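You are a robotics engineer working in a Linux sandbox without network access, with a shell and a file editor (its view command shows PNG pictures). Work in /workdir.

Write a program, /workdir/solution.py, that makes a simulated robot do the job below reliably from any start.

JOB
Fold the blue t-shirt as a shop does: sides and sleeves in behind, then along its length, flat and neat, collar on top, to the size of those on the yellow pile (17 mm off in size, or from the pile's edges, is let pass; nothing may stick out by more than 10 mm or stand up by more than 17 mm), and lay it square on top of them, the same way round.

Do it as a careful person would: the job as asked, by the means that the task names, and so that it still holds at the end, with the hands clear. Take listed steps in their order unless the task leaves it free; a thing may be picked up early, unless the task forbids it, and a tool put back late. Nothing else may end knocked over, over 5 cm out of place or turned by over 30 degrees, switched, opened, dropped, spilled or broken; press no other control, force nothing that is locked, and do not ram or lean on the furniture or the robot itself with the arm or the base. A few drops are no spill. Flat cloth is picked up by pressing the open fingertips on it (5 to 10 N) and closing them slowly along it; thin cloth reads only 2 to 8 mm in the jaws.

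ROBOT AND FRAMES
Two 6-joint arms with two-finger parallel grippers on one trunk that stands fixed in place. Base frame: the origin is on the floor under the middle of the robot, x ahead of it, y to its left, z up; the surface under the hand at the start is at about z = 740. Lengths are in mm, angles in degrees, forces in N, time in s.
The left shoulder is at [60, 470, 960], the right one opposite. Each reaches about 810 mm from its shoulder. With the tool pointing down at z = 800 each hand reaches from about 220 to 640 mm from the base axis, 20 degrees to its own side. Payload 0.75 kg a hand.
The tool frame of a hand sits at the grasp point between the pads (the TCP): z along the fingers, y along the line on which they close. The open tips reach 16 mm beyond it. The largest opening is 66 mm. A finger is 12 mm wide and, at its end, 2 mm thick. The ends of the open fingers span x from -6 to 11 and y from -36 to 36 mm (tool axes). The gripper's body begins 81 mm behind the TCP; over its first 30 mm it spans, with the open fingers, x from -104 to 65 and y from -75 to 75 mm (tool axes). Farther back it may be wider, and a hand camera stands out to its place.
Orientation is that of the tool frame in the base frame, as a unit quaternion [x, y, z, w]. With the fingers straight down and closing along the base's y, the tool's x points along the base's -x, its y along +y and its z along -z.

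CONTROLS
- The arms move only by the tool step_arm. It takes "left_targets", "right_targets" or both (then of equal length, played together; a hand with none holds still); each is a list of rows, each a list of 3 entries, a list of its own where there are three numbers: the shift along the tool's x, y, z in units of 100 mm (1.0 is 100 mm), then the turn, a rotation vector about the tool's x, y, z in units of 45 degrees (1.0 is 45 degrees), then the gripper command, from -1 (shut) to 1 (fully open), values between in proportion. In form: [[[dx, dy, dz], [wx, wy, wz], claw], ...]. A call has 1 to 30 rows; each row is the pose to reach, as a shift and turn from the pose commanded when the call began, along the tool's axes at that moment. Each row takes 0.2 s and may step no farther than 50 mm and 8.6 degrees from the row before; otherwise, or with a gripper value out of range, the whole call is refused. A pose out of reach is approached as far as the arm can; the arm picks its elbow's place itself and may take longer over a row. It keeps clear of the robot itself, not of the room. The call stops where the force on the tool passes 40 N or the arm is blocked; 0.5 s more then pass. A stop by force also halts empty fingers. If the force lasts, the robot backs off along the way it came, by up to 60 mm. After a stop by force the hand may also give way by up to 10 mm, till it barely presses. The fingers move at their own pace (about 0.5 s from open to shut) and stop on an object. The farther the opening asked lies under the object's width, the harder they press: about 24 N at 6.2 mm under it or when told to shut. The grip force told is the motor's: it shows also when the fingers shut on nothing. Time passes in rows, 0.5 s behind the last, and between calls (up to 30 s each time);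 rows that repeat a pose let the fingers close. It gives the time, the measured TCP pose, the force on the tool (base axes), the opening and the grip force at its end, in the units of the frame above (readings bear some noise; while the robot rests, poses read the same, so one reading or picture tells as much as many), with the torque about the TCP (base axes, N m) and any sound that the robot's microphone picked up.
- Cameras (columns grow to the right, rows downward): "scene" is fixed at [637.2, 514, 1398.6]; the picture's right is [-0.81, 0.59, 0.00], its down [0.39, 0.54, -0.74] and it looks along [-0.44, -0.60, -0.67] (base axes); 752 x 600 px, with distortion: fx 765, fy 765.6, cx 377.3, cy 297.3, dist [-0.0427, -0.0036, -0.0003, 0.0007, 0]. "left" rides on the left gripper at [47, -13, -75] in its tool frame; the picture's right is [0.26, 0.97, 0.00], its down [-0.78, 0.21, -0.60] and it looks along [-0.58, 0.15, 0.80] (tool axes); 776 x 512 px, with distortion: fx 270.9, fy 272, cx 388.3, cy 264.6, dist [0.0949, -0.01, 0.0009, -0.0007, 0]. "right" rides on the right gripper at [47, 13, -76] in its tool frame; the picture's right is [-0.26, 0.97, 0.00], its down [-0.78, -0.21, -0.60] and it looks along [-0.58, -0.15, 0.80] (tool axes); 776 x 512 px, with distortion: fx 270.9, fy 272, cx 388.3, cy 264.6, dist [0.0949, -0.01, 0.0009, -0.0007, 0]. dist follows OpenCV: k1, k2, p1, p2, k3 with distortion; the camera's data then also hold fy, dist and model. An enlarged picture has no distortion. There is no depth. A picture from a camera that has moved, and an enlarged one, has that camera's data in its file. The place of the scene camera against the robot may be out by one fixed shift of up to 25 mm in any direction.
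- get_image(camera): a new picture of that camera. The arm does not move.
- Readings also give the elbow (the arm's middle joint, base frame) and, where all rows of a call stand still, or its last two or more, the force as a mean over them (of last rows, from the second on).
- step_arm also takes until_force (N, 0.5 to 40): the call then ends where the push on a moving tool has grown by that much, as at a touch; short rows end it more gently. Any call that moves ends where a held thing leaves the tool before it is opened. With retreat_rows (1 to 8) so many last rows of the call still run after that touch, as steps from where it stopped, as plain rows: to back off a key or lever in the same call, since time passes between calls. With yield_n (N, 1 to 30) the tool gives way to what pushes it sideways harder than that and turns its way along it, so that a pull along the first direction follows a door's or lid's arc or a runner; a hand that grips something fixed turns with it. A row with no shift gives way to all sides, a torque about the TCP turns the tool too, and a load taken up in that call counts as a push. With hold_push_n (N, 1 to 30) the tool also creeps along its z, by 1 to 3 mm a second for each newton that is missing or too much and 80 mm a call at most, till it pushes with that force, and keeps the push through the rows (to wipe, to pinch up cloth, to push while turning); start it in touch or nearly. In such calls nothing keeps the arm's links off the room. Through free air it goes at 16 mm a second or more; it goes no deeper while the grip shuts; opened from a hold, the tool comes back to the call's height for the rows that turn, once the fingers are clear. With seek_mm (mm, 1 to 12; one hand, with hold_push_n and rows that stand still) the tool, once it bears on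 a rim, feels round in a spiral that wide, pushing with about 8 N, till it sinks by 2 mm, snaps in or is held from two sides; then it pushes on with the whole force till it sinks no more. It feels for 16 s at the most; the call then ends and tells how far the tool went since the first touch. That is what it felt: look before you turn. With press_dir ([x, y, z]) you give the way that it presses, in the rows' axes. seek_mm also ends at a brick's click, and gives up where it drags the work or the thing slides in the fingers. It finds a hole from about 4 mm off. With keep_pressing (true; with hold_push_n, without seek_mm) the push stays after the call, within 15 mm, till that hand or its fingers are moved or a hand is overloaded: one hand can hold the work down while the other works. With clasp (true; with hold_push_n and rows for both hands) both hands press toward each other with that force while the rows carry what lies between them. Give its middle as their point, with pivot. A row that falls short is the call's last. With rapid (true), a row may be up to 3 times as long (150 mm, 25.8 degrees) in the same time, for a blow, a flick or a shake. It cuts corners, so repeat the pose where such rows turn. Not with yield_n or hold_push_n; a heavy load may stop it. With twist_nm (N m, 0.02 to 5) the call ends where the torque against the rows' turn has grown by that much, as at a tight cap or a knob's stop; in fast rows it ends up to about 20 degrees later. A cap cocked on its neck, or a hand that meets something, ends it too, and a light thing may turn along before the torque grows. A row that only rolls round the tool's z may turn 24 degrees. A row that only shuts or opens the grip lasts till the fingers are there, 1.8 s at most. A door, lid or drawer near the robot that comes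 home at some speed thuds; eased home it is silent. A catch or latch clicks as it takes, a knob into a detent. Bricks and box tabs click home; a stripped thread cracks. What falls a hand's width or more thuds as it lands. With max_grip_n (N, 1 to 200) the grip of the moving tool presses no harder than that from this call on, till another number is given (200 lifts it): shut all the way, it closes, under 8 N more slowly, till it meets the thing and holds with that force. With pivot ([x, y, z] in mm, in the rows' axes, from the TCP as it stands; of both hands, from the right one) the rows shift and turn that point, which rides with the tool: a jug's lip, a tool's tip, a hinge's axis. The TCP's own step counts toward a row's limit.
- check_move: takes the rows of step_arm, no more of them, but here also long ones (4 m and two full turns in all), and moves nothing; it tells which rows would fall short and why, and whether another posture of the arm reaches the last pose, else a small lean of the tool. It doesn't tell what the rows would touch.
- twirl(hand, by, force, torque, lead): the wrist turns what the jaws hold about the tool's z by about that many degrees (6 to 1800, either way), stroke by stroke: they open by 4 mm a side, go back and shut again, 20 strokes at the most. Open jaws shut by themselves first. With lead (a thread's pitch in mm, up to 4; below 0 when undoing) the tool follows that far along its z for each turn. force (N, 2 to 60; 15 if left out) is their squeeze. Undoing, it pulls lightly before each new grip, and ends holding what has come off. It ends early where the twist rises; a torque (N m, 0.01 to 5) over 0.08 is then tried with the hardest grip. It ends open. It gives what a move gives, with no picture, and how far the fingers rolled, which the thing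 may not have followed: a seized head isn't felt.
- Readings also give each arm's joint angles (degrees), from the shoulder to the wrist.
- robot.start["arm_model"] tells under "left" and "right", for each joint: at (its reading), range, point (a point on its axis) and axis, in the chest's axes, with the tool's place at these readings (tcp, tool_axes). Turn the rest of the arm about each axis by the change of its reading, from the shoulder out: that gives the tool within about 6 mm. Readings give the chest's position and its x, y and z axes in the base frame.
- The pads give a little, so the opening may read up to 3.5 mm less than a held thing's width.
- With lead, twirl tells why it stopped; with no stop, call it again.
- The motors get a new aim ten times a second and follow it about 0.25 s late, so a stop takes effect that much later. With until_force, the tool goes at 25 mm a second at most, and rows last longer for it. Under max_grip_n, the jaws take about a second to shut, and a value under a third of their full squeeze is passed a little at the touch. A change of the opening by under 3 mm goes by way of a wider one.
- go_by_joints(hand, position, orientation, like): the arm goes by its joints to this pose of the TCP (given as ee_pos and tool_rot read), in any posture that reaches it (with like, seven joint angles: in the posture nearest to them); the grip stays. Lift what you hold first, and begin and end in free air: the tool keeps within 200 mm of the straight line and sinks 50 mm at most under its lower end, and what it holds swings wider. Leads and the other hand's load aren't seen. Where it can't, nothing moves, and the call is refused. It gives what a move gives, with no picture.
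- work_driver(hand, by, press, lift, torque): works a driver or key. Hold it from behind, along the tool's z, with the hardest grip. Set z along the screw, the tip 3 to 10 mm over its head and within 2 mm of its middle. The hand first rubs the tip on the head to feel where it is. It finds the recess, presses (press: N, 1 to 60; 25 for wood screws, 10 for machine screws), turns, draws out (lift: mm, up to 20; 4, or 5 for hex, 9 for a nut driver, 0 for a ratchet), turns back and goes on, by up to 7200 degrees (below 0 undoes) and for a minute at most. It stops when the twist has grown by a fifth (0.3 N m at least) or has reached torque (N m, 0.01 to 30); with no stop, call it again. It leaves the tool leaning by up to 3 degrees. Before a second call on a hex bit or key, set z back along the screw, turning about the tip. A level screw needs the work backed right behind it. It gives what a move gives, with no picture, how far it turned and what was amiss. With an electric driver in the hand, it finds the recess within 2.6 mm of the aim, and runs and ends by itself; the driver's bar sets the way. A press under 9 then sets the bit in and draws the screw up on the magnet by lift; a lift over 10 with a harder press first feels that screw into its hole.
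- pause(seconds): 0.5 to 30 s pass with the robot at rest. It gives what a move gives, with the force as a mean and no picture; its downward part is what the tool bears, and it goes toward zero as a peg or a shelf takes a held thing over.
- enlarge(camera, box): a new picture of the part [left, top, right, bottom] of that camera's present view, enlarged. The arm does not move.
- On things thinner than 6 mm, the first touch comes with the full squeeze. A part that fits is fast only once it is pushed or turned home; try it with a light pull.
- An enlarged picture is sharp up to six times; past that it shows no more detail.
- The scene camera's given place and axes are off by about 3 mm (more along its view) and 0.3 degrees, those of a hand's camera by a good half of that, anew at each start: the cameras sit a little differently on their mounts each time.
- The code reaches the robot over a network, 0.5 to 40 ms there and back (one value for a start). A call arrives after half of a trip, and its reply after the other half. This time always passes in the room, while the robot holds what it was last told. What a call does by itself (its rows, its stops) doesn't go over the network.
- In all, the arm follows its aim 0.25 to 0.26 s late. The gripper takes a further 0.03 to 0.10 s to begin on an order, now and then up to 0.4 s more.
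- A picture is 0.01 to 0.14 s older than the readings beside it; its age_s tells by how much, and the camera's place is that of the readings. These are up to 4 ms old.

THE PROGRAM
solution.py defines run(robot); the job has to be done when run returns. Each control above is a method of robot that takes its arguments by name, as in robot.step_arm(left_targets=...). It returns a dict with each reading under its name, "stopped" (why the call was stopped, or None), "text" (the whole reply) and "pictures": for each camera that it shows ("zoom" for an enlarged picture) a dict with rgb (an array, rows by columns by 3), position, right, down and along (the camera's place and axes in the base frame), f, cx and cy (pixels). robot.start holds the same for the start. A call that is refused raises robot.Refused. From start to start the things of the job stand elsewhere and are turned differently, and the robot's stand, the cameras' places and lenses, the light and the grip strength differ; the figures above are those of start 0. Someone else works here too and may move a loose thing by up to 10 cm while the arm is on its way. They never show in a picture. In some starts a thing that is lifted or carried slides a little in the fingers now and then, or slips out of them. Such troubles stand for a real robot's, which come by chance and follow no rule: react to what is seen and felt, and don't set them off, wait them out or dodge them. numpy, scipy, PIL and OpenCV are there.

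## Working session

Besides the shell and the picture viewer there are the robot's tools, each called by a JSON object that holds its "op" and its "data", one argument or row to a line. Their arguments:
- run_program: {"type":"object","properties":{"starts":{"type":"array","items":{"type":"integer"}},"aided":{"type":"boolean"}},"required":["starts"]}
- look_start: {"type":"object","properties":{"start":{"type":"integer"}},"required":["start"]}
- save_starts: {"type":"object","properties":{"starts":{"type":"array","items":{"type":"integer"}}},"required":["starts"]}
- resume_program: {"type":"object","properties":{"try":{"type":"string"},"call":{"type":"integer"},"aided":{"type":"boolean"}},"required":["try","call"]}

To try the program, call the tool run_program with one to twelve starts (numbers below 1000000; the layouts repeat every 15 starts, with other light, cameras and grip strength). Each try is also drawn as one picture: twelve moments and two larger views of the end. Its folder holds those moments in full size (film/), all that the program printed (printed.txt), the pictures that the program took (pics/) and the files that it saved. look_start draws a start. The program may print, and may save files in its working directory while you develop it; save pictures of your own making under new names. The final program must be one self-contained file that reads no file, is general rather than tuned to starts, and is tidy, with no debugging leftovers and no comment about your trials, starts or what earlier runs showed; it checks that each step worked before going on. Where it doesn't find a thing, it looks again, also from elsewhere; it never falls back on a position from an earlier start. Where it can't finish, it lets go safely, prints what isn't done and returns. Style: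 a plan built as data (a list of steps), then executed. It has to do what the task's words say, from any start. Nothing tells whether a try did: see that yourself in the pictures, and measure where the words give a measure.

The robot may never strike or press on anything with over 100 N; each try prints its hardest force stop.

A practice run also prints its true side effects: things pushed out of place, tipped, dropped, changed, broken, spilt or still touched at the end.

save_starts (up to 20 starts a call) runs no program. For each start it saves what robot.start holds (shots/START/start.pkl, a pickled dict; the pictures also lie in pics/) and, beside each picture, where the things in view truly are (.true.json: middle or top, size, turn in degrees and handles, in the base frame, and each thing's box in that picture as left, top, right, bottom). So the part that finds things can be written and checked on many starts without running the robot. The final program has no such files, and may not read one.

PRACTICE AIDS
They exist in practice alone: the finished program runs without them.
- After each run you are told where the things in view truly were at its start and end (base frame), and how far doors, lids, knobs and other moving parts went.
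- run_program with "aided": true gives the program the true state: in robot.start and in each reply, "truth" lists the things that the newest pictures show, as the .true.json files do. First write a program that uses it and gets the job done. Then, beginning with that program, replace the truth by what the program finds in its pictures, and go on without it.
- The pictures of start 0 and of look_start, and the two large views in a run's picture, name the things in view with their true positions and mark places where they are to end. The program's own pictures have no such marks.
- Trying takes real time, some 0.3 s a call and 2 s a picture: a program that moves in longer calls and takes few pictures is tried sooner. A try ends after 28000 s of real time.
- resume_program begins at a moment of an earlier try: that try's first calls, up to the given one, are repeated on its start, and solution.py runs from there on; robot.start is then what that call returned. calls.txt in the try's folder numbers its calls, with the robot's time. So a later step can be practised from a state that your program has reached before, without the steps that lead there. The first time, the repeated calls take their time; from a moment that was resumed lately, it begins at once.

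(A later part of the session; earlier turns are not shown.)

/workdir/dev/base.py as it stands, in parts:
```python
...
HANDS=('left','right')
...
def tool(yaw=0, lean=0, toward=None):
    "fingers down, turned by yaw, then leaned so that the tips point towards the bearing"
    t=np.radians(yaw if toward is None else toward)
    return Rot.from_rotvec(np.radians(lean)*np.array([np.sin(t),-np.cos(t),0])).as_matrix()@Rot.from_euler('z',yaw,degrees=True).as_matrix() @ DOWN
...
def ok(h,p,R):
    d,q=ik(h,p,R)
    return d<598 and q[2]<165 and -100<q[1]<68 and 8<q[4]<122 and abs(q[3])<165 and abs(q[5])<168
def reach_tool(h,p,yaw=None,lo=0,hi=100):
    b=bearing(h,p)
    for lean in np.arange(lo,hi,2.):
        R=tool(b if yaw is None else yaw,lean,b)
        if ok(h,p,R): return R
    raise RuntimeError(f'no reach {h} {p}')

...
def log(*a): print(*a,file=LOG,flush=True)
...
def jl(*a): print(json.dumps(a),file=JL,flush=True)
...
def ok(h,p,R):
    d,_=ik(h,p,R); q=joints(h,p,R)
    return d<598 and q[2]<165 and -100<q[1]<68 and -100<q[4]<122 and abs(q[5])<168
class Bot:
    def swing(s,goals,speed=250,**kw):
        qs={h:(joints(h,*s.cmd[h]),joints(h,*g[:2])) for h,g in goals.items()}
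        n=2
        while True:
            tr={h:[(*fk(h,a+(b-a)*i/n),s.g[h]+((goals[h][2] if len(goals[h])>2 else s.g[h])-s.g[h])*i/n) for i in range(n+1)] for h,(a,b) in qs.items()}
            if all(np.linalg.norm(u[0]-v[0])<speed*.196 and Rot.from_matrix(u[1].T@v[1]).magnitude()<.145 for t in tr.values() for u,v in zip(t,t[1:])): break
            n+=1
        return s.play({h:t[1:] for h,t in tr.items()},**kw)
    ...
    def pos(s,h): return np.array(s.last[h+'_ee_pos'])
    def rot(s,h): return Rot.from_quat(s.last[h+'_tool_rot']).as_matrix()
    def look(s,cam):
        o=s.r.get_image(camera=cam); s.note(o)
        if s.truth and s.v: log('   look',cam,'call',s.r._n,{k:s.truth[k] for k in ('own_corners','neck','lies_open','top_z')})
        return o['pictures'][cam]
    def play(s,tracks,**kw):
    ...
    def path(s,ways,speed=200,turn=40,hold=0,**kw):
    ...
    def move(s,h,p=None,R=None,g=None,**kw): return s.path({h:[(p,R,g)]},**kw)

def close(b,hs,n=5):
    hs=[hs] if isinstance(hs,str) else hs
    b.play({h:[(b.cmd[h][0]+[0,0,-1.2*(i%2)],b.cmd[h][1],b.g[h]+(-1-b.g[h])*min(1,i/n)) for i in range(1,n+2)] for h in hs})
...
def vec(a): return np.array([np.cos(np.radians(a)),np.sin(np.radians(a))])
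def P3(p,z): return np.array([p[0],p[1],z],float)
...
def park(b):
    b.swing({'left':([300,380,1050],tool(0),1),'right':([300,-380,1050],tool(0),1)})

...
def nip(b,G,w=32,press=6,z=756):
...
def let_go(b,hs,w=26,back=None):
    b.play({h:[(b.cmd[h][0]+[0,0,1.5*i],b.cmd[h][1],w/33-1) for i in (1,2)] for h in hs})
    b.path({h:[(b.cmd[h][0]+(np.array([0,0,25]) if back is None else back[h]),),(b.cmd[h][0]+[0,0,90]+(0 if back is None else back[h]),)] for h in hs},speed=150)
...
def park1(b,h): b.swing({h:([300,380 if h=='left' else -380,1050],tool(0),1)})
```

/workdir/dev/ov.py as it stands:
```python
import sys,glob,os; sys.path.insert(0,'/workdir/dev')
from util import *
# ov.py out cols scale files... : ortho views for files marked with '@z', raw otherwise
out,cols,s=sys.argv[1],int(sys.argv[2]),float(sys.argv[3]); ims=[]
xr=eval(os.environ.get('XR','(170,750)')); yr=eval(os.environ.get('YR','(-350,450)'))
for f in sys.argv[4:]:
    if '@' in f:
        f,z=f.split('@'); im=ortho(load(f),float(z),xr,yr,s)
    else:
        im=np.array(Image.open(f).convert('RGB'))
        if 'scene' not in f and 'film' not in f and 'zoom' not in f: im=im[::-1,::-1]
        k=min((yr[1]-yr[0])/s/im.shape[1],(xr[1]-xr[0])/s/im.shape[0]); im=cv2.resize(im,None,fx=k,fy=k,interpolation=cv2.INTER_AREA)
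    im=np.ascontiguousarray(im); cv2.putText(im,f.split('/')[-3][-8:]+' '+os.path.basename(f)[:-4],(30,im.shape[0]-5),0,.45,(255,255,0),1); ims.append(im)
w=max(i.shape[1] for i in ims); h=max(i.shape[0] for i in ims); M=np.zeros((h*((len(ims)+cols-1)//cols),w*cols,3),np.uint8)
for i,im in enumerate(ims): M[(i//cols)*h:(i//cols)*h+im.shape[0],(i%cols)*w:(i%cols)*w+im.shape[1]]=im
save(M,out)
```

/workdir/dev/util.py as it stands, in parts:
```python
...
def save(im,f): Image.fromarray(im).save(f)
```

View /workdir/view/a.png

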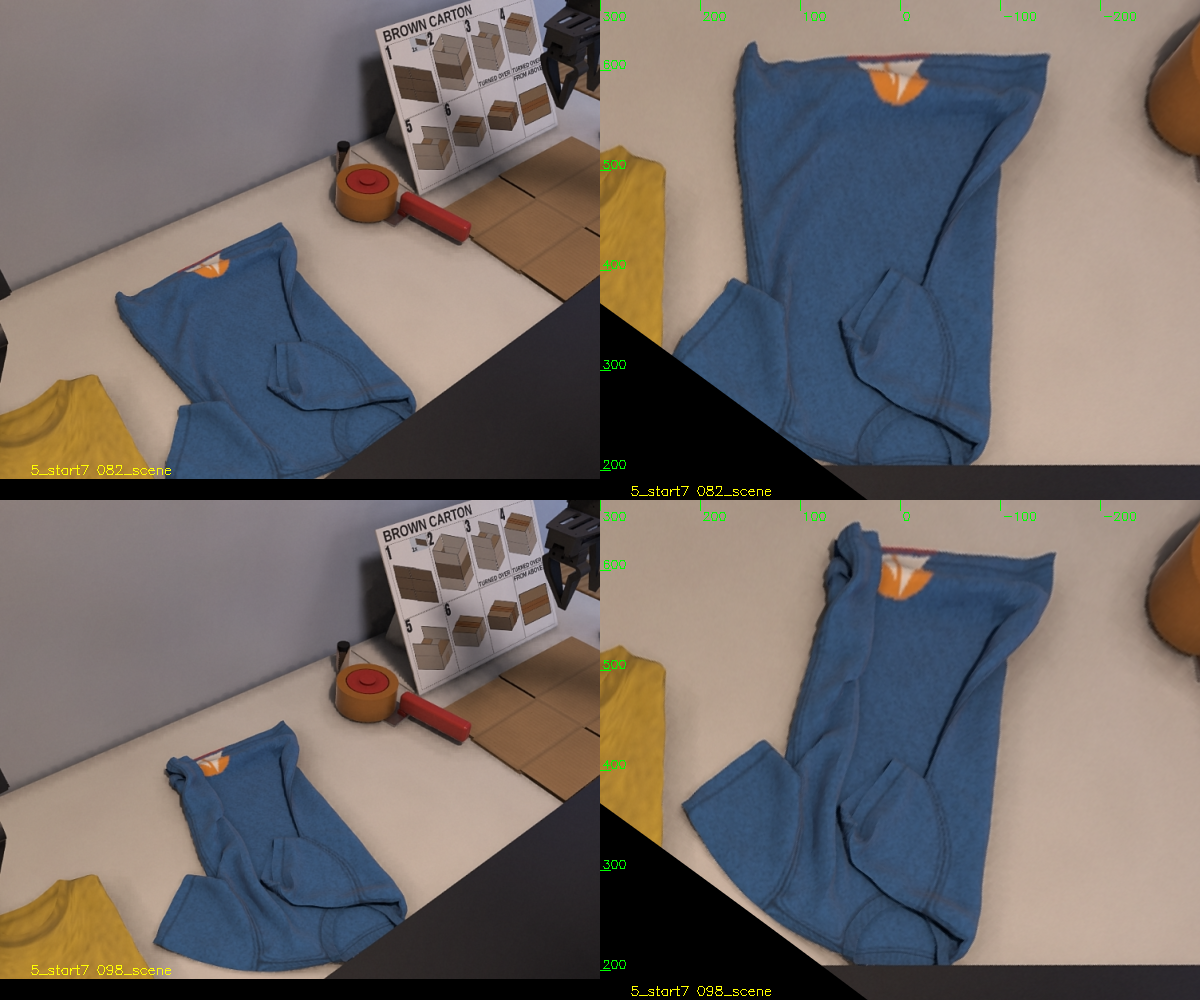

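```bash
cd /workdir && cat >> dev/base.py <<'E'
def smooth_path(b,ways,T,hold=0,**kw):
    "ways: hand -> list of (p,R); played in T seconds with soft start and end"
    tr={}; hs=list(ways); n=int(round(T/.2))
    W={h:[b.cmd[h]]+list(ways[h]) for h in hs}
    s=np.r_[0,np.cumsum([max(np.linalg.norm(W[h][i+1][0]-W[h][i][0])+1e-3 for h in hs) for i in range(len(W[hs[0]])-1)])]
    v=np.minimum(1,np.minimum(np.arange(1,n+1),np.arange(n,0,-1))/3.5); u=np.cumsum(v)/v.sum()*s[-1]; u[-1]=s[-1]
    for h in hs:
        P=np.array([w[0] for w in W[h]]); sl=Slerp(s,Rot.from_matrix([w[1] for w in W[h]]))
        tr[h]=[(np.array([np.interp(x,s,P[:,k]) for k in range(3)]),sl(min(x,s[-1])).as_matrix(),b.g[h]) for x in u]
        tr[h]+=[tr[h][-1]]*hold
    return b.play(tr,**kw)
def hang_tool(h,p,sg,lo=0):
    for lean in range(lo,90,2):
        R=tool(-sg*90,lean,0)
        if ok(h,p,R): return R
    return reach_tool(h,p,-sg*90)
E
cat > dev/exp8.py <<'E'
def run(robot):
    b=Bot(robot); y0=-25
    L=np.array([514,72])-8*vec(-28); Rr=np.array([402,-158])-8*vec(-28)
    nip(b,{'left':(L,tool(-118)),'right':(Rr,tool(62))},press=3)
    w=np.linalg.norm(L-Rr)/2+2
    b.path({h:[(b.cmd[h][0]+[-10,0,70],)] for h in HANDS})
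    def both(x,z,lo=0):
        return {h:(np.array([x,y0+sg*w,z]),hang_tool(h,[x,y0+sg*w,z],sg,lo)) for h,sg in (('left',1),('right',-1))}
    def go(W,T,hold=0): smooth_path(b,{h:[x[h] for x in W] for h in HANDS},T,hold)
    go([both(420,1170)],3)
    go([both(640,1160)],2.4,4); b.look('scene')
    go([both(630,1145),both(565,1095),both(450,965,30),both(330,840,20),both(255,774,10)],4)
    let_go(b,HANDS,30)
    park(b); b.look('scene')
E
cat dev/base.py dev/exp8.py > solution.py && python3 dev/mock.py
```

```text
call 1 left reach? [507.  76. 826.] [-41.  64.  28.   0.  88.  77.] 600
call 4 left reach? [507.  76. 753.] [-41.  69.  32.   0.  79.  77.] 596
call 5 left reach? [507.  76. 752.] [-41.  69.  32.   0.  79.  77.] 596Traceback (most recent call last):
  File "/workdir/dev/mock.py", line 31, in <module>
    m=Mock(); runpy.run_path('/workdir/solution.py')['run'](m); print('mock ok',m.st['time'])
              ~~~~~~~~~~~~~~~~~~~~~~~~~~~~~~~~~~~~~~~~~~~~~^^^
  File "/workdir/solution.py", line 212, in run
    go([both(630,1145),both(565,1095),both(450,965,30),both(330,840,20),both(255,774,10)],4)
    ~~^^^^^^^^^^^^^^^^^^^^^^^^^^^^^^^^^^^^^^^^^^^^^^^^^^^^^^^^^^^^^^^^^^^^^^^^^^^^^^^^^^^^^^
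  File "/workdir/solution.py", line 209, in go
    def go(W,T,hold=0): smooth_path(b,{h:[x[h] for x in W] for h in HANDS},T,hold)
                        ~~~~~~~~~~~^^^^^^^^^^^^^^^^^^^^^^^^^^^^^^^^^^^^^^^^^^^^^^^
  File "/workdir/solution.py", line 195, in smooth_path
    return b.play(tr,**kw)
           ~~~~~~^^^^^^^^^
  File "/workdir/solution.py", line 83, in play
    o=s.r.step_arm(**args,**kw); s.last=o
  File "/workdir/dev/mock.py", line 21, in step_arm
    assert np.linalg.norm(p-pp)<=50*k and (RR.inv()*R).magnitude()*57.296<=8.6*k,(s._n,h,p,pp)
           ^^^^^^^^^^^^^^^^^^^^^^^^^^^^^^^^^^^^^^^^^^^^^^^^^^^^^^^^^^^^^^^^^^^^^
AssertionError: (9, 'left', array([ 576.79454872,  104.9101247 , 1104.07272979]), array([ 601.66123887,  104.9101247 , 1123.20095298]))
```

```bash
cd /workdir && python3 - <<'E'
s=open('dev/base.py').read()
s=s.replace("max(np.linalg.norm(W[h][i+1][0]-W[h][i][0])+1e-3 for h in hs)","max(max(np.linalg.norm(W[h][i+1][0]-W[h][i][0]),Rot.from_matrix(W[h][i+1][1].T@W[h][i][1]).magnitude()*334)+1e-3 for h in hs)")
s=s.replace("    v=np.minimum(1,np.minimum(np.arange(1,n+1)","    n=max(n,int(s[-1]/49+3.5))\n    v=np.minimum(1,np.minimum(np.arange(1,n+1)")
open('dev/base.py','w').write(s)
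E
sed -i "s/(L,tool(-118))/(L,tool(-118,5,-40))/" dev/exp8.py; cat dev/base.py dev/exp8.py > solution.py && python3 dev/mock.py
```

```text
mock ok 25.4
```

{"op": "resume_program", "data": {
  "try": "011_start7",
  "call": 28
}}

```text
start 7: the program ran to its end; ended at 72 s after 18 calls; force stops 0; side effects: none; picture: runs/016_start7/film.png
truly, at the start (base frame, mm): blue t-shirt middle [423.0, 50.0, 768.0], its own corners (two of the hem, then the upper outer ends) [[493.0, 16.0, 742.0], [396.0, 16.0, 741.0], [459.0, 129.0, 741.0], [460.0, 83.0, 777.0]], the middle of its top edge [447.0, 87.0, 769.0], 22% lying open; folded yellow t-shirt middle [399.0, 338.0, 771.0], turned -90.0 degrees; folded yellow t-shirt middle [409.0, 341.0, 750.0], turned -93.0 degrees; red tape gun middle [539.0, -306.0, 769.0], turned 10.0 degrees
truly, at the end (base frame, mm): blue t-shirt middle [469.0, 121.0, 757.0], its own corners (two of the hem, then the upper outer ends) [[512.0, 126.0, 741.0], [603.0, 178.0, 742.0], [327.0, 148.0, 741.0], [610.0, 88.0, 747.0]], the middle of its top edge [362.0, 41.0, 742.0], 34% lying open; folded yellow t-shirt middle [399.0, 338.0, 771.0], turned -90.0 degrees; brown carton left wall middle [345.0, -455.0, 749.0], turned to 2.0 degrees (shut 90.0, open 0.0); brown carton left bottom flap middle [255.0, -455.0, 749.0], turned to 0.0 degrees (shut 90.0, open 0.0); brown carton middle [345.0, -490.0, 742.0], turned -90.0 degrees; brown carton front bottom flap middle [251.0, -490.0, 742.0], turned to 0.0 degrees (shut 90.0, open 0.0); brown carton left top flap middle [435.0, -455.0, 749.0], turned to 0.0 degrees (shut 90.0, open 0.0); brown carton front top flap middle [439.0, -490.0, 742.0], turned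 to 0.0 degrees (shut 90.0, open 0.0); red tape gun middle [539.0, -306.0, 769.0], turned 10.0 degrees; brown carton back wall middle [345.0, -660.0, 752.0], turned to 178.0 degrees (shut 90.0, open 0.0); brown carton back bottom flap middle [251.0, -660.0, 752.0], turned to 0.0 degrees (shut 90.0, open 0.0); brown carton back top flap middle [439.0, -660.0, 752.0], turned to 0.0 degrees (shut 90.0, open 0.0); leaflet middle [629.0, -595.0, 873.0], turned -90.0 degrees
truly, parts that move: brown carton left wall turns from 90 (shut) to 0 (open) degrees: 2 at the start, 2 to 2 on the way, 2 at the end; brown carton left bottom flap turns from 90 (shut) to 0 (open) degrees: 0 at the start, 0 to 0 on the way, 0 at the end; brown carton front bottom flap turns from 90 (shut) to 0 (open) degrees: 0 at the start, 0 to 0 on the way, 0 at the end; brown carton left top flap turns from 90 (shut) to 0 (open) degrees: 0 at the start, 0 to 0 on the way, 0 at the end; brown carton front top flap turns from 90 (shut) to 0 (open) degrees: 0 at the start, 0 to 0 on the way, 0 at the end; brown carton back wall turns from 90 (shut) to 0 (open) degrees: 178 at the start, 178 to 178 on the way, 178 at the end; brown carton back bottom flap turns from 90 (shut) to 0 (open) degrees: 0 at the start, 0 to 0 on the way, 0 at the end; brown carton back top flap turns from 90 (shut) to 0 (open) degrees: 0 at the start, 0 to 0 on the way, 0 at the end
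```

```bash
cd /workdir && R=runs/016_start7; tail -1 $R/calls.txt;  P=($R/pics/*scene.png); XR="(170,670)" YR="(-300,300)" python3 dev/ov.py view/a.png 2 1  ${P[-2]} ${P[-1]}@744
```

```text
46 72.4 s get_image
```

View /workdir/view/a.png

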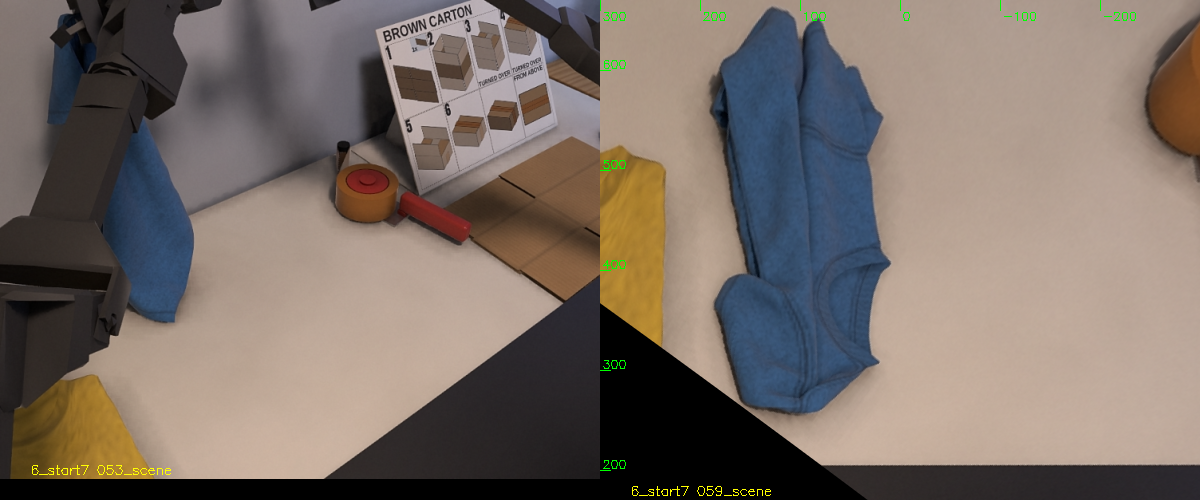

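```bash
cd /workdir && R=runs/016_start7; cut -c1-110 $R/log.txt | grep right | head -8; XR="(170,500)" YR="(-250,250)" python3 dev/ov.py view/a.png 2 1 $(ls $R/pics/[0-9]*right.png | tail -2) $(ls runs/012_start7/pics/[0-9]*right.png | tail -3 | head -2); grep -v '"rgb"' $(ls $R/pics/[0-9]*right.json | tail -1) | head -c 700
```

```text
t=49.7 real=2 #2 right cmd [ 395. -154.  826.] err [ 3.3 -4.3  7.7] w 32.3 F [-4.5, -4.1, 1.2] 
t=50.6 real=2 #3 right cmd [ 395. -154.  784.] err [ 7.3 -0.3 13.7] w 32.3 F [1.2, 0.1, 1.4] 
t=51.3 real=3 #4 right cmd [ 388. -154.  766.] err [ 9.9 -1.2 12.5] w 32.3 F [0.7, 0.0, 0.6] 
t=52.2 real=5 #5 right cmd [ 388. -154.  739.] err [10.6 -0.8 20.8] w 32.3 F [-4.6, -6.2, 19.8] 
t=54.0 real=14 #8 right cmd [ 388. -154.  739.] err [10.2  3.8 19.6] w 0.0 F [-6.2, -4.5, 18.1] 
t=55.4 real=20 #11 right cmd [ 378. -154.  809.] err [ 8.1 -4.4 -0.6] w 0.0 F [4.1, 3.5, -2.1] 
t=59.0 real=31 #12 right cmd [ 420. -155. 1170.] err [ 2.  -3.5  4.6] w 0.0 F [-6.1, -6.2, -6.4] 
t=62.7 real=40 #13 right cmd [ 640. -155. 1160.] err [-0.2 -1.3  5.9] w 0.0 F [-4.3, -3.2, -1.9] 
{"position": [363.2, -185.8, 832.1], "right": [-0.7276, 0.686, -0.0108], "down": [0.5342, 0.5763, 0.6185], "along": [0.4305, 0.4443, -0.7857], "f": 270.9, "cx": 388.3, "cy": 264.6, "fy": 272.0, "dist": [0.0949, -0.01, 0.0009, -0.0007, 0], "model": "radial", "age_s": 0.038}
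```

View /workdir/view/a.png

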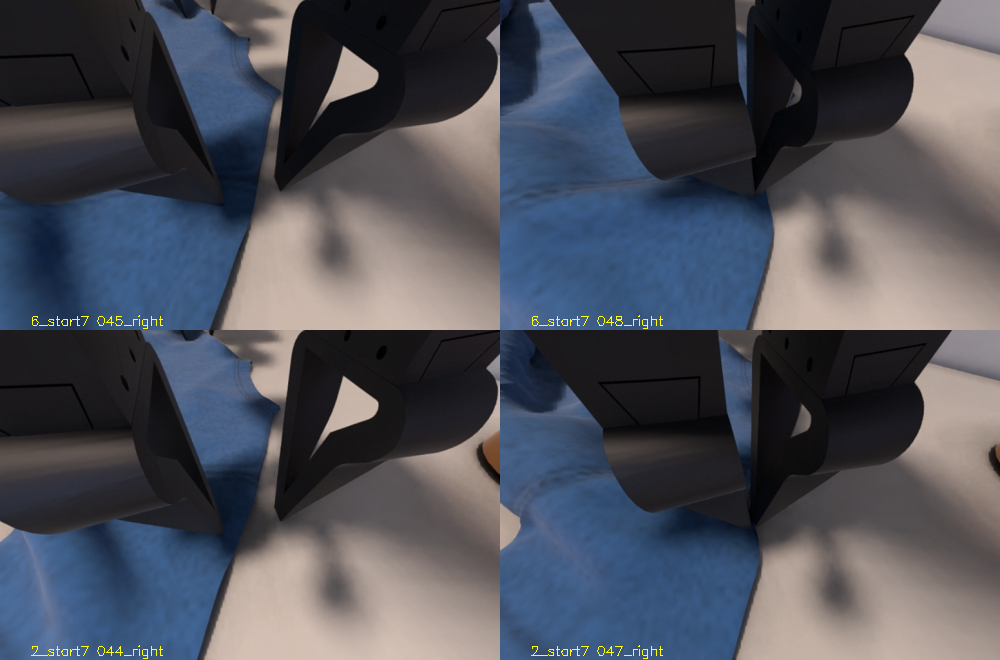

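```bash
cd /workdir && cat > /tmp/a.py <<'E'
import json,glob,numpy as np
np.set_printoptions(precision=2,suppress=True,linewidth=170)
for run in ('012','015'):
  for H in ('left','right'):
    prev=None; print(run,H)
    for l in open(f'runs/{run}_start7/jl.txt'):
        h,Q,m,lost=json.loads(l)
        if h!=H: continue
        Q=np.array(Q); m=np.delete(m,2)
        if prev is not None: Q=np.vstack([prev,Q])
        d=Q[-1]-Q[max(0,len(Q)-4)]
        print(Q[-1].round(0),' d',d.round(1),' e',(m-Q[-1]).round(1))
        prev=Q[-1]
E
python3 /tmp/a.py
```

```text
012 left
[-40.  59.  39.  -0.  82.  78.]  d [ -4.   15.6 -14.6  -0.   -0.9  19.6]  e [  80.2   -0.    -1.1   -0.6    0.8 -155.3]
[-40.  62.  41.  -0.  77.  78.]  d [ 0.   2.9  2.4  0.  -5.3  0. ]  e [  80.2   -0.4   -1.4   -0.7    0.9 -155.3]
[-41.  62.  44.  -0.  74.  77.]  d [-0.7  0.   3.1  0.  -3.2 -0.7]  e [  81.4   -0.5   -1.    -0.7    0.7 -154.2]
[-41.  65.  44.  -0.  71.  77.]  d [ 0.   3.1 -0.3  0.  -2.8  0. ]  e [  81.4   -1.5   -0.8   -0.7    1.1 -154.1]
[-41.  65.  44.  -0.  71.  77.]  d [ 0.  -0.1  0.   0.   0.1  0. ]  e [  81.5   -0.9   -2.    -0.7    1.6 -154. ]
[-42.  56.  48.  -0.  76.  76.]  d [-0.7 -8.8  3.8  0.   5.  -0.7]  e [  82.8    1.9   -2.2   -0.7    1.1 -152.8]
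[-42.  29.  33.  -0. 111.  48.]  d [ -0.3 -10.1  -5.8   0.   12.9 -10.8]  e [ 85.    2.   -2.   -0.8   1.2 -95.2]
[-30.  36.  35.  -0.  57.  60.]  d [  6.4   3.7   1.2   0.  -26.9   6.4]  e [  59.3    1.1   -2.8   -0.4    2.4 -120.6]
[-59.  27. 113.  -0.  40.  31.]  d [ -8.7  -0.2  11.8   0.  -11.6  -8.7]  e [118.2   0.5  -0.9  -1.8   0.5 -60.2]
[-59.  26. 113.   0.  41.  31.]  d [ 0.  -0.4 -0.   0.   0.5  0. ]  e [118.2   0.7  -0.9  -1.8   0.8 -60.2]
[-59.  15. 109.  -0.  56.  31.]  d [ 0.  -7.9 -3.  -0.  10.9  0. ]  e [118.3   0.8  -0.   -1.5   0.5 -60.3]
[-21. -19. 112.   0.  88. -21.]  d [ 10.6  -9.4   0.7   0.    8.7 -14. ]  e [41.3 -0.6 -0.4 -0.2  0.1 40.6]
012 right
[ 43.  27.  98.  -0.  55. -19.]  d [ 4.5  9.4 -2.8  0.  -6.5 -7.6]  e [-0.4 -1.  -0.  -0.7  0.8  1.2]
[ 43.  32. 100.   0.  48. -19.]  d [ 0.   4.9  1.2  0.  -6.1  0. ]  e [-0.3 -1.4 -0.7 -0.7  1.   1.1]
[ 44.  33. 101.   0.  45. -18.]  d [ 0.6  1.5  1.7  0.  -3.2  0.6]  e [-0.7 -1.3 -0.7 -0.8  0.7  0.5]
[ 44.  38. 101.  -0.  41. -18.]  d [ 0.   4.1 -0.2 -0.  -3.9  0. ]  e [-0.7 -2.9 -0.5 -0.9  1.5  0.5]
[ 44.  38. 101.  -0.  41. -18.]  d [ 0.  -0.2  0.  -0.   0.1  0. ]  e [-0.2 -2.5 -1.1 -0.9  1.5  0.5]
[ 45.  27. 102.   0.  50. -17.]  d [  0.9 -10.1   1.4   0.    8.7   0.9]  e [-0.7  0.7 -1.2 -0.9  0.5  0.3]
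[ 41.  29.  31.   0. 115. -49.]  d [ -1.5   0.8 -26.8   0.   24.5 -12. ]  e [ 0.3  0.7 -1.7 -0.8  1.   0.8]
[ 28.  38.  30.  -0.  64. -62.]  d [ -6.3   4.2  -0.6   0.  -25.6  -6.3]  e [-0.2  0.4 -1.5 -0.5  1.4  0.7]
[ 58.  25. 117.   0.  38. -32.]  d [  8.9  -0.1  12.    0.  -11.9   8.9]  e [-1.  -0.3 -0.9 -1.7  0.7  0.8]
[ 58.  24. 117.   0.  39. -32.]  d [ 0.  -0.4 -0.   0.   0.5  0. ]  e [-0.9  0.2 -0.7 -1.7  0.6  0.9]
[ 58.  12. 113.   0.  54. -32.]  d [ 0.  -8.3 -3.   0.  11.3  0. ]  e [-0.3 -0.   0.3 -1.5  0.5  1. ]
[ 21. -19. 112.   0.  88.  21.]  d [-10.2  -8.7  -0.4   0.    9.1  14.4]  e [ 0.7 -0.2  0.5 -0.1 -0.2  0.9]
015 left
[-32.  60.  36.   3.  79. -32.]  d [ -3.4  24.2 -22.8   0.9  -2.6  -3.7]  e [63.   1.4 -1.2 -6.2  1.1 64.6]
[-32.  63.  38.   3.  73. -33.]  d [ 0.   2.8  2.6  0.1 -5.4 -0.3]  e [63.   1.  -1.9 -6.4  1.1 65.2]
[-33.  63.  39.   3.  73. -34.]  d [-1.  -0.1  0.8  0.1 -0.7 -1.1]  e [64.9  1.1 -2.1 -6.5  1.2 67.3]
[-33.  66.  39.   3.  70. -34.]  d [ 0.   2.5  0.2  0.1 -2.7 -0.2]  e [65.   0.8 -2.3 -6.6  1.6 67.8]
[-33.  66.  39.   3.  70. -34.]  d [ 0.  -0.1  0.   0.   0.1  0. ]  e [65.3  1.  -2.7 -6.7  1.3 68. ]
[-41.  66.  39.   6.  51. -44.]  d [ 0.4  3.9  5.4  0.4 -9.3 -0.6]  e [ 80.4   1.3  -3.2 -11.2   2.6  87.4]
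[-41.  66.  40.   6.  50. -45.]  d [-0.7 -0.4  1.4  0.5 -0.9 -1.1]  e [ 81.5   1.7  -3.6 -12.2   2.3  89.6]
[-41.  66.  40.   6.  50. -45.]  d [ 0.  -0.3  0.1 -0.   0.3  0. ]  e [ 81.6   1.4  -2.5 -12.    1.1  89.6]
[-41.  59.  36.   5.  61. -44.]  d [ 0.  -4.3 -4.  -0.5  8.3  1. ]  e [ 81.7   3.1  -2.2 -10.6   1.7  87.5]
[-21. -19. 112.   0.  88. -21.]  d [  5.7 -21.4  20.7  -1.4   7.4   6.3]  e [40.6  0.5 -1.   0.3  0.6 41.2]
015 right
[ 43.  16. 118.   0.  46.  43.]  d [ 11.   17.7   2.8   0.1 -20.5  10.9]  e [-1.3 -1.2 -1.2 -0.4  1.2 -0.8]
[ 43.  22. 119.   0.  39.  43.]  d [ 0.   6.1  1.2  0.  -7.3  0. ]  e [-1.3 -1.4 -1.1 -0.3  1.2 -0.8]
[ 45.  23. 121.   0.  35.  45.]  d [ 1.5  1.7  1.8  0.  -3.6  1.5]  e [-1.5 -1.2 -1.3 -0.3  1.2 -0.8]
[ 45.  28. 121.   0.  31.  45.]  d [ 0.   4.5 -0.1  0.  -4.4  0. ]  e [-1.3 -2.6 -1.1 -0.8  1.9 -0.3]
[ 45.  28. 121.   0.  31.  45.]  d [ 0.  -0.2  0.   0.   0.2  0. ]  e [-0.8 -2.5 -1.3 -0.8  1.   0.3]
[64. 62. 43.  0. 72. 64.]  d [  2.   15.6 -17.8  -0.1   1.9   2. ]  e [-1.1 -0.  -0.9 -1.   1.3 -0.4]
[66. 63. 43. -0. 72. 66.]  d [ 1.5  0.8 -0.6 -0.1 -0.2  1.5]  e [-1.3 -0.7 -0.4 -0.9  0.6 -0.8]
[66. 63. 43. -0. 73. 66.]  d [ 0.  -0.3  0.   0.   0.3  0. ]  e [-1.2 -0.4 -0.4 -0.9  0.8 -0.7]
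[66. 57. 37. -0. 84. 66.]  d [ 0.  -3.7 -5.2  0.   9.  -0. ]  e [-1.1  1.6 -1.  -1.   1.1 -0.6]
[ 21. -19. 112.   0.  88.  21.]  d [-10.4 -17.6  17.3   0.    0.8 -10.4]  e [-0.3 -0.1 -1.1  0.2  0.   0.2]
```

```bash
cd /workdir && cat > /tmp/a.py <<'E'
import glob,numpy as np,cv2
from PIL import Image
rows=[]
for s in range(15):
    r=[]
    for c in ('scene','left','right'):
        im=np.array(Image.open(glob.glob(f'shots/{s}/pics/*{c}.png')[0]).convert('RGB'))
        f=cv2.GaussianBlur(im.astype(np.float32),(0,0),1)
        k=np.log((f[...,2]+6)/(f[...,0]+6)); y=np.log((np.minimum(f[...,0],f[...,1])+6)/(f[...,2]+6))
        o=cv2.cvtColor(cv2.cvtColor(im,cv2.COLOR_RGB2GRAY),cv2.COLOR_GRAY2RGB)//2
        o[k>.3]=(255,0,255); o[k>.45]=(0,255,255); o[k>.6]=(0,0,255)
        o[y>.4]=(255,0,0); o[y>.6]=(255,160,0); o[y>.8]=(255,255,0)
        r.append(cv2.resize(o,(200,140),interpolation=cv2.INTER_NEAREST))
    rows.append(np.hstack(r))
rows.append(rows[0]*0)
Image.fromarray(np.hstack([np.vstack(rows[:8]),np.vstack(rows[8:])])).save('view/a.png')
E
python3 /tmp/a.py
```

```text
(no output)
```

View /workdir/view/a.png

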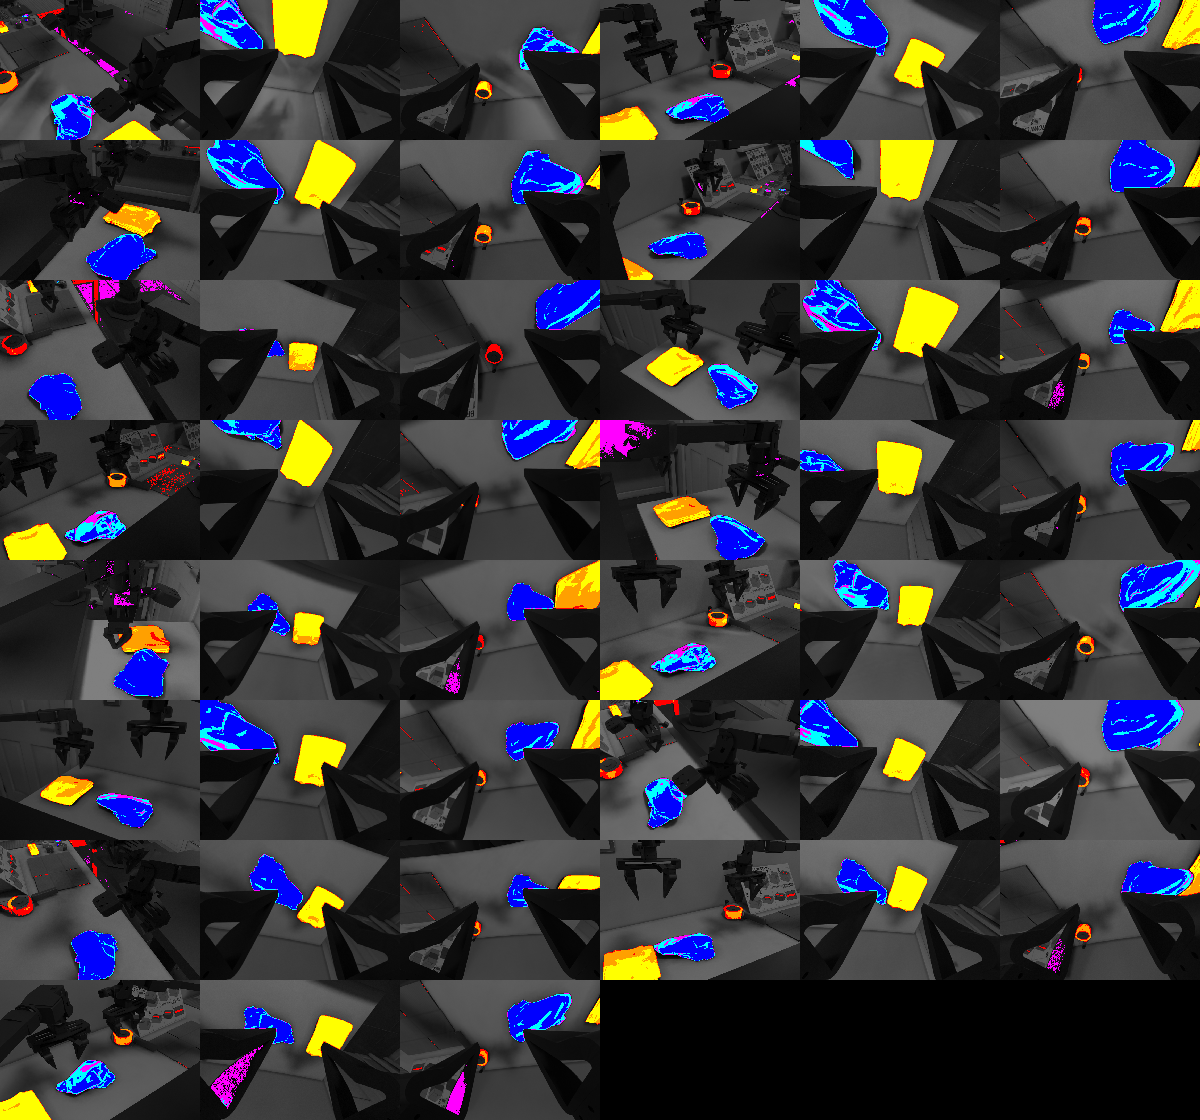

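```bash
cd /workdir && cat >> dev/base.py <<'E'
from scipy import ndimage as ndi
def project(c,P):
    Q=(np.asarray(P,float)-c['position'])@np.array([c['right'],c['down'],c['along']]).T
    z=np.maximum(Q[...,2],1e-3); x=Q[...,0]/z; y=Q[...,1]/z
    k1,k2,p1,p2,k3=c.get('dist',[0]*5)
    r2=x*x+y*y; k=1+k1*r2+k2*r2**2+k3*r2**3
    u=(x*k+2*p1*x*y+p2*(r2+2*x*x))*c['f']+c['cx']; v=(y*k+p1*(r2+2*y*y)+2*p2*x*y)*c.get('fy',c['f'])+c['cy']
    bad=(Q[...,2]<1)|(r2>3.5)
    return np.stack([np.where(bad,-9999,u),np.where(bad,-9999,v)],-1)
def blue(rgb):
    f=cv2.GaussianBlur(rgb.astype(np.float32),(0,0),1)
    k=np.log((f[...,2]+6)/(f[...,0]+6))
    lab,n=ndi.label(k>.25); good=np.bincount(lab[k>.55],minlength=n+1)>30; good[0]=False
    return good[lab]
def sample(c,m,P):
    uv=project(c,P); return ndi.map_coordinates(m.astype(np.float32),[uv[...,1],uv[...,0]],order=1,cval=0)
def edge(c,p,n,z=744,span=30):
    "how far the cloth's edge lies from p along n"
    s=np.arange(-span,span+.1,.5); v=sample(c,blue(c['rgb']),np.c_[p[0]+s*n[0],p[1]+s*n[1],0*s+z])>.5
    i=np.flatnonzero(v[:-1]&~v[1:])
    return s[i[np.abs(s[i]).argmin()]] if len(i) else None
def nip2(b,G,w=32,inside=8,press=3,rows=5,z=757,pics=False):
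    "G: hand -> (edge point, outward normal bearing, R)"
    T={h:P3(p,z) for h,(p,a,R) in G.items()}
    b.swing({h:(T[h]+[0,0,70],R,1) for h,(p,a,R) in G.items()})
    b.path({h:[(T[h]+[0,0,22],)] for h in G},speed=120)
    for h,(p,a,R) in G.items():
        c=b.look(h); e=edge(c,p,vec(a)); log('edge',h,e)
        T[h][:2]+=((e or 0)-inside)*vec(a)
    def tip(h): return b.pos(h)+(b.rot(h)-G[h][2])[:,2]*16
    b.path({h:[(b.cmd[h][0]+T[h]+[0,0,16]-tip(h),None,w/33-1)] for h in G})
    log('miss',{h:np.round(tip(h)-T[h],1) for h in G})
    b.path({h:[(b.cmd[h][0]+T[h]-[0,0,press]-tip(h),)] for h in G},speed=80)
    log('miss',{h:np.round(tip(h)-T[h],1) for h in G})
    if pics:
        for h in G: b.look(h)
    close(b,list(G),rows)
    if pics:
        for h in G: b.look(h)
E
cat > dev/exp11.py <<'E'
def run(robot):
    b=Bot(robot); h='right'
    for x,w,ins,press,rows in ((400,32,8,2,5),(440,32,19,2,5),(480,24,15,2,5),(520,32,8,-2,10),(420,32,19,-2,5),(460,20,5,2,5),(500,44,25,2,5),(540,32,19,8,5)):
        log('TEST',x,w,ins,press,rows)
        nip2(b,{h:((x,-150),-90,tool(0))},w,ins,press,rows,pics=True)
        p=b.cmd[h][0]
        b.move(h,p+[0,0,45]); b.look(h); log('RESULT',b.last[h+'_width'])
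        b.move(h,p+[0,-4,14]); let_go(b,[h],30)
    park1(b,h); b.look('scene')
E
cat dev/base.py dev/exp11.py > solution.py && python3 dev/mock.py
```

```text
mock ok 74.90000000000002
```

{"op": "resume_program", "data": {
  "try": "012_start7",
  "call": 49
}}

```text
start 7: the program ran to its end; ended at 149 s after 106 calls; force stops 0; side effects: none; picture: runs/017_start7/film.png
truly, at the start (base frame, mm): blue t-shirt middle [423.0, 50.0, 768.0], its own corners (two of the hem, then the upper outer ends) [[493.0, 16.0, 742.0], [396.0, 16.0, 741.0], [459.0, 129.0, 741.0], [460.0, 83.0, 777.0]], the middle of its top edge [447.0, 87.0, 769.0], 22% lying open; folded yellow t-shirt middle [399.0, 338.0, 771.0], turned -90.0 degrees; folded yellow t-shirt middle [409.0, 341.0, 750.0], turned -93.0 degrees; red tape gun middle [539.0, -306.0, 769.0], turned 10.0 degrees
truly, at the end (base frame, mm): blue t-shirt middle [408.0, -12.0, 745.0], its own corners (two of the hem, then the upper outer ends) [[610.0, -168.0, 742.0], [625.0, 122.0, 752.0], [324.0, 220.0, 752.0], [343.0, -235.0, 745.0]], the middle of its top edge [208.0, -10.0, 743.0], 90% lying open; folded yellow t-shirt middle [399.0, 338.0, 771.0], turned -90.0 degrees; brown carton left wall middle [345.0, -455.0, 749.0], turned to 2.0 degrees (shut 90.0, open 0.0); brown carton left bottom flap middle [255.0, -455.0, 749.0], turned to 0.0 degrees (shut 90.0, open 0.0); folded yellow t-shirt middle [409.0, 341.0, 750.0], turned -93.0 degrees; brown carton middle [345.0, -490.0, 742.0], turned -90.0 degrees; brown carton front bottom flap middle [251.0, -490.0, 742.0], turned to 0.0 degrees (shut 90.0, open 0.0); brown carton left top flap middle [435.0, -455.0, 749.0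], turned to 0.0 degrees (shut 90.0, open 0.0); brown carton front top flap middle [439.0, -490.0, 742.0], turned to 0.0 degrees (shut 90.0, open 0.0); red tape gun middle [539.0, -306.0, 769.0], turned 10.0 degrees; brown carton back wall middle [345.0, -660.0, 752.0], turned to 178.0 degrees (shut 90.0, open 0.0); brown carton back bottom flap middle [251.0, -660.0, 752.0], turned to 0.0 degrees (shut 90.0, open 0.0); brown carton back top flap middle [439.0, -660.0, 752.0], turned to 0.0 degrees (shut 90.0, open 0.0); leaflet middle [629.0, -595.0, 873.0], turned -90.0 degrees
truly, parts that move: brown carton left wall turns from 90 (shut) to 0 (open) degrees: 2 at the start, 2 to 2 on the way, 2 at the end; brown carton left bottom flap turns from 90 (shut) to 0 (open) degrees: 0 at the start, 0 to 0 on the way, 0 at the end; brown carton front bottom flap turns from 90 (shut) to 0 (open) degrees: 0 at the start, 0 to 0 on the way, 0 at the end; brown carton left top flap turns from 90 (shut) to 0 (open) degrees: 0 at the start, 0 to 0 on the way, 0 at the end; brown carton front top flap turns from 90 (shut) to 0 (open) degrees: 0 at the start, 0 to 0 on the way, 0 at the end; brown carton back wall turns from 90 (shut) to 0 (open) degrees: 178 at the start, 178 to 178 on the way, 178 at the end; brown carton back bottom flap turns from 90 (shut) to 0 (open) degrees: 0 at the start, 0 to 0 on the way, 0 at the end; brown carton back top flap turns from 90 (shut) to 0 (open) degrees: 0 at the start, 0 to 0 on the way, 0 at the end
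```

```bash
cd /workdir && R=runs/017_start7; grep -A1 -E "TEST|edge|miss|RESULT" $R/log.txt | grep -v '^--' | awk '/^t=/{ if(p) print "    ",$(NF-5),$(NF-4),$(NF-2),$(NF-1),$NF; p=0; next} {print; p=($1=="miss")}' | cut -c1-80 | paste -s | sed 's/TEST/\nTEST/g; s/array//g; s/miss {.right.: //g; s/\t/ /g;s/  */ /g'; python3 - <<'E'
import glob; from PIL import Image
F=sorted(glob.glob('/workdir/runs/017_start7/pics/[0-9]*right.png'))[-32:]
M=Image.new('RGB',(190*8,170*3))
for i in range(8):
    for j in range(3): M.paste(Image.open(F[i*4+j+1]).rotate(180).crop((290,200,480,370)),(i*190,j*170))
M.save('/workdir/view/a.png')
E
```

```text
TEST 400 32 8 2 5 edge right -6.5 ([ 0.3, -4.4, 14.3])} w 31.6 [-5.1, -5.2, 9.2] ([ 2.5, -1.5, 3.5])} w 2.0 [-2.5, -3.1, 6.1] RESULT 2.0 
TEST 440 32 19 2 5 edge right -5.5 ([ 0.3, -6.6, 12.9])} w 31.6 [-5.3, -5.3, 10.1] ([5.9, 0. , 3.8])} w 2.6 [-2.5, -3.6, 7.9] RESULT 2.6 
TEST 480 24 15 2 5 edge right -8.5 ([-3.6, -1.2, 10.8])} w 23.6 [-5.5, -5.4, 5.4] ([1.4, 3.2, 3.5])} w 2.0 [3.7, 3.0, 4.5] RESULT 2.0 
TEST 520 32 8 -2 10 edge right -7.5 ([-1.4, -4.3, 10.9])} w 31.8 [-8.1, -6.1, 2.6] ([ 2.3, -0.9, 4.1])} w 2.0 [-0.1, -1.4, 2.9] RESULT 2.0 
TEST 420 32 19 -2 5 edge right -4.5 ([-3. , -4.2, 9.4])} w 31.6 [-5.4, -4.9, 3.5] ([1.9, 0.6, 3.9])} w 6.6 [-3.8, -3.6, 1.7] RESULT 3.7 
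TEST 460 20 5 2 5 edge right 4.0 ([ 1.9, -2.7, 17.3])} w 19.6 [-5.1, -5.3, 12.0] ([ 1. , -1.2, 2.8])} w 2.4 [-1.0, -1.7, 8.9] RESULT 2.4 
TEST 500 44 25 2 5 edge right 10.5 ([-1.8, -1.7, 14.6])} w 43.4 [-6.0, -5.7, 8.0] ([0.6, 0.3, 3.7])} w 3.1 [-1.5, -0.5, 9.1] RESULT 3.1 
TEST 540 32 19 8 5 edge right 18.0 ([ 0.1, -1.8, 12.7])} w 31.6 [-7.8, -6.0, 9.5] ([2.7, 0.8, 3.6])} w 1.9 [-6.7, -3.8, 8.7] RESULT 1.9
```

View /workdir/view/a.png

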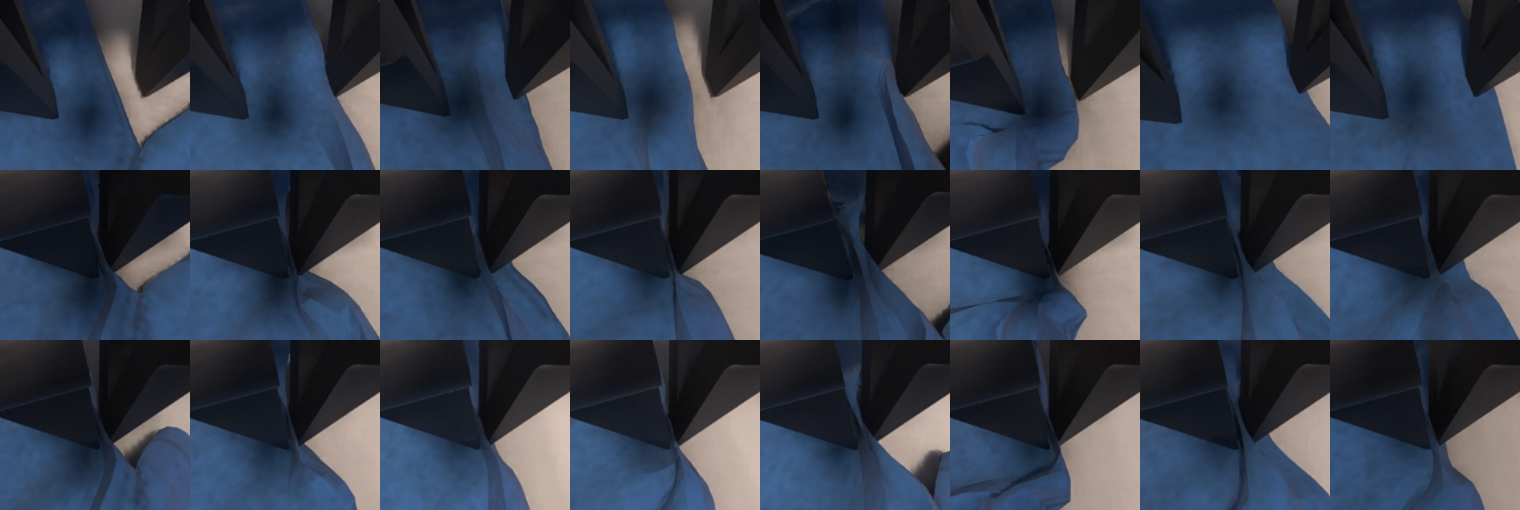

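```bash
cd /workdir && python3 - <<'E'
s=open('dev/exp8.py').read()
s=s.replace("""    L=np.array([514,72])-8*vec(-28); Rr=np.array([402,-158])-8*vec(-28)
    nip(b,{'left':(L,tool(-118,5,-40)),'right':(Rr,tool(62))},press=3)
    w=np.linalg.norm(L-Rr)/2+2""","""    nip2(b,{'left':((514,75),-28,tool(-118,5,-40)),'right':((402,-158),-28,tool(62))},inside=11,press=1)
    w=np.linalg.norm((b.pos('left')-b.pos('right'))[:2])/2; log('w',w)""")
s=s.replace("    def both(","    if min(b.last[h+'_width'] for h in HANDS)<1: return\n    def both(")
open('dev/exp8.py','w').write(s)
E
cat dev/base.py dev/exp8.py > solution.py && python3 dev/mock.py
```

```text
mock ok 25.4
```

{"op": "resume_program", "data": {
  "try": "011_start7",
  "call": 28
}}

```text
start 7: the program ran to its end; ended at 72 s after 16 calls; force stops 0; side effects: none; picture: runs/018_start7/film.png
truly, at the start (base frame, mm): blue t-shirt middle [423.0, 50.0, 768.0], its own corners (two of the hem, then the upper outer ends) [[493.0, 16.0, 742.0], [396.0, 16.0, 741.0], [459.0, 129.0, 741.0], [460.0, 83.0, 777.0]], the middle of its top edge [447.0, 87.0, 769.0], 22% lying open; folded yellow t-shirt middle [399.0, 338.0, 771.0], turned -90.0 degrees; folded yellow t-shirt middle [409.0, 341.0, 750.0], turned -93.0 degrees; red tape gun middle [539.0, -306.0, 769.0], turned 10.0 degrees
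truly, at the end (base frame, mm): blue t-shirt middle [416.0, -18.0, 746.0], its own corners (two of the hem, then the upper outer ends) [[633.0, -152.0, 746.0], [632.0, 141.0, 753.0], [338.0, 155.0, 741.0], [321.0, -188.0, 741.0]], the middle of its top edge [274.0, -6.0, 763.0], 85% lying open; folded yellow t-shirt middle [399.0, 338.0, 771.0], turned -90.0 degrees; brown carton left wall middle [345.0, -455.0, 749.0], turned to 2.0 degrees (shut 90.0, open 0.0); brown carton left bottom flap middle [255.0, -455.0, 749.0], turned to 0.0 degrees (shut 90.0, open 0.0); brown carton middle [345.0, -490.0, 742.0], turned -90.0 degrees; brown carton front bottom flap middle [251.0, -490.0, 742.0], turned to 0.0 degrees (shut 90.0, open 0.0); brown carton left top flap middle [435.0, -455.0, 749.0], turned to 0.0 degrees (shut 90.0, open 0.0); brown carton front top flap middle [439.0, -490.0, 742.0], turned to 0.0 degrees (shut 90.0, open 0.0); red tape gun middle [539.0, -306.0, 769.0], turned 10.0 degrees; brown carton back wall middle [345.0, -660.0, 752.0], turned to 178.0 degrees (shut 90.0, open 0.0); brown carton back bottom flap middle [251.0, -660.0, 752.0], turned to 0.0 degrees (shut 90.0, open 0.0); brown carton back top flap middle [439.0, -660.0, 752.0], turned to 0.0 degrees (shut 90.0, open 0.0); leaflet middle [629.0, -595.0, 873.0], turned -90.0 degrees
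truly, parts that move: brown carton left wall turns from 90 (shut) to 0 (open) degrees: 2 at the start, 2 to 2 on the way, 2 at the end; brown carton left bottom flap turns from 90 (shut) to 0 (open) degrees: 0 at the start, 0 to 0 on the way, 0 at the end; brown carton front bottom flap turns from 90 (shut) to 0 (open) degrees: 0 at the start, 0 to 0 on the way, 0 at the end; brown carton left top flap turns from 90 (shut) to 0 (open) degrees: 0 at the start, 0 to 0 on the way, 0 at the end; brown carton front top flap turns from 90 (shut) to 0 (open) degrees: 0 at the start, 0 to 0 on the way, 0 at the end; brown carton back wall turns from 90 (shut) to 0 (open) degrees: 178 at the start, 178 to 178 on the way, 178 at the end; brown carton back bottom flap turns from 90 (shut) to 0 (open) degrees: 0 at the start, 0 to 0 on the way, 0 at the end; brown carton back top flap turns from 90 (shut) to 0 (open) degrees: 0 at the start, 0 to 0 on the way, 0 at the end
```

```bash
cd /workdir && R=runs/018_start7; grep -E "^(w|edge|miss)" $R/log.txt; tail -1 $R/calls.txt;  P=($R/pics/*scene.png); XR="(170,670)" YR="(-300,300)" python3 dev/ov.py view/a.png 2 1  ${P[-2]} ${P[-1]}@744
```

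```text
edge left 4.0
edge right -3.5
miss {'left': array([-0.2,  1.4,  1.7]), 'right': array([ 0.3,  2.6, 13.1])}
miss {'left': array([-0.2,  1.4,  1.8]), 'right': array([-0.2,  2.3,  3.6])}
w 128.29538183426556
44 71.9 s get_image
```

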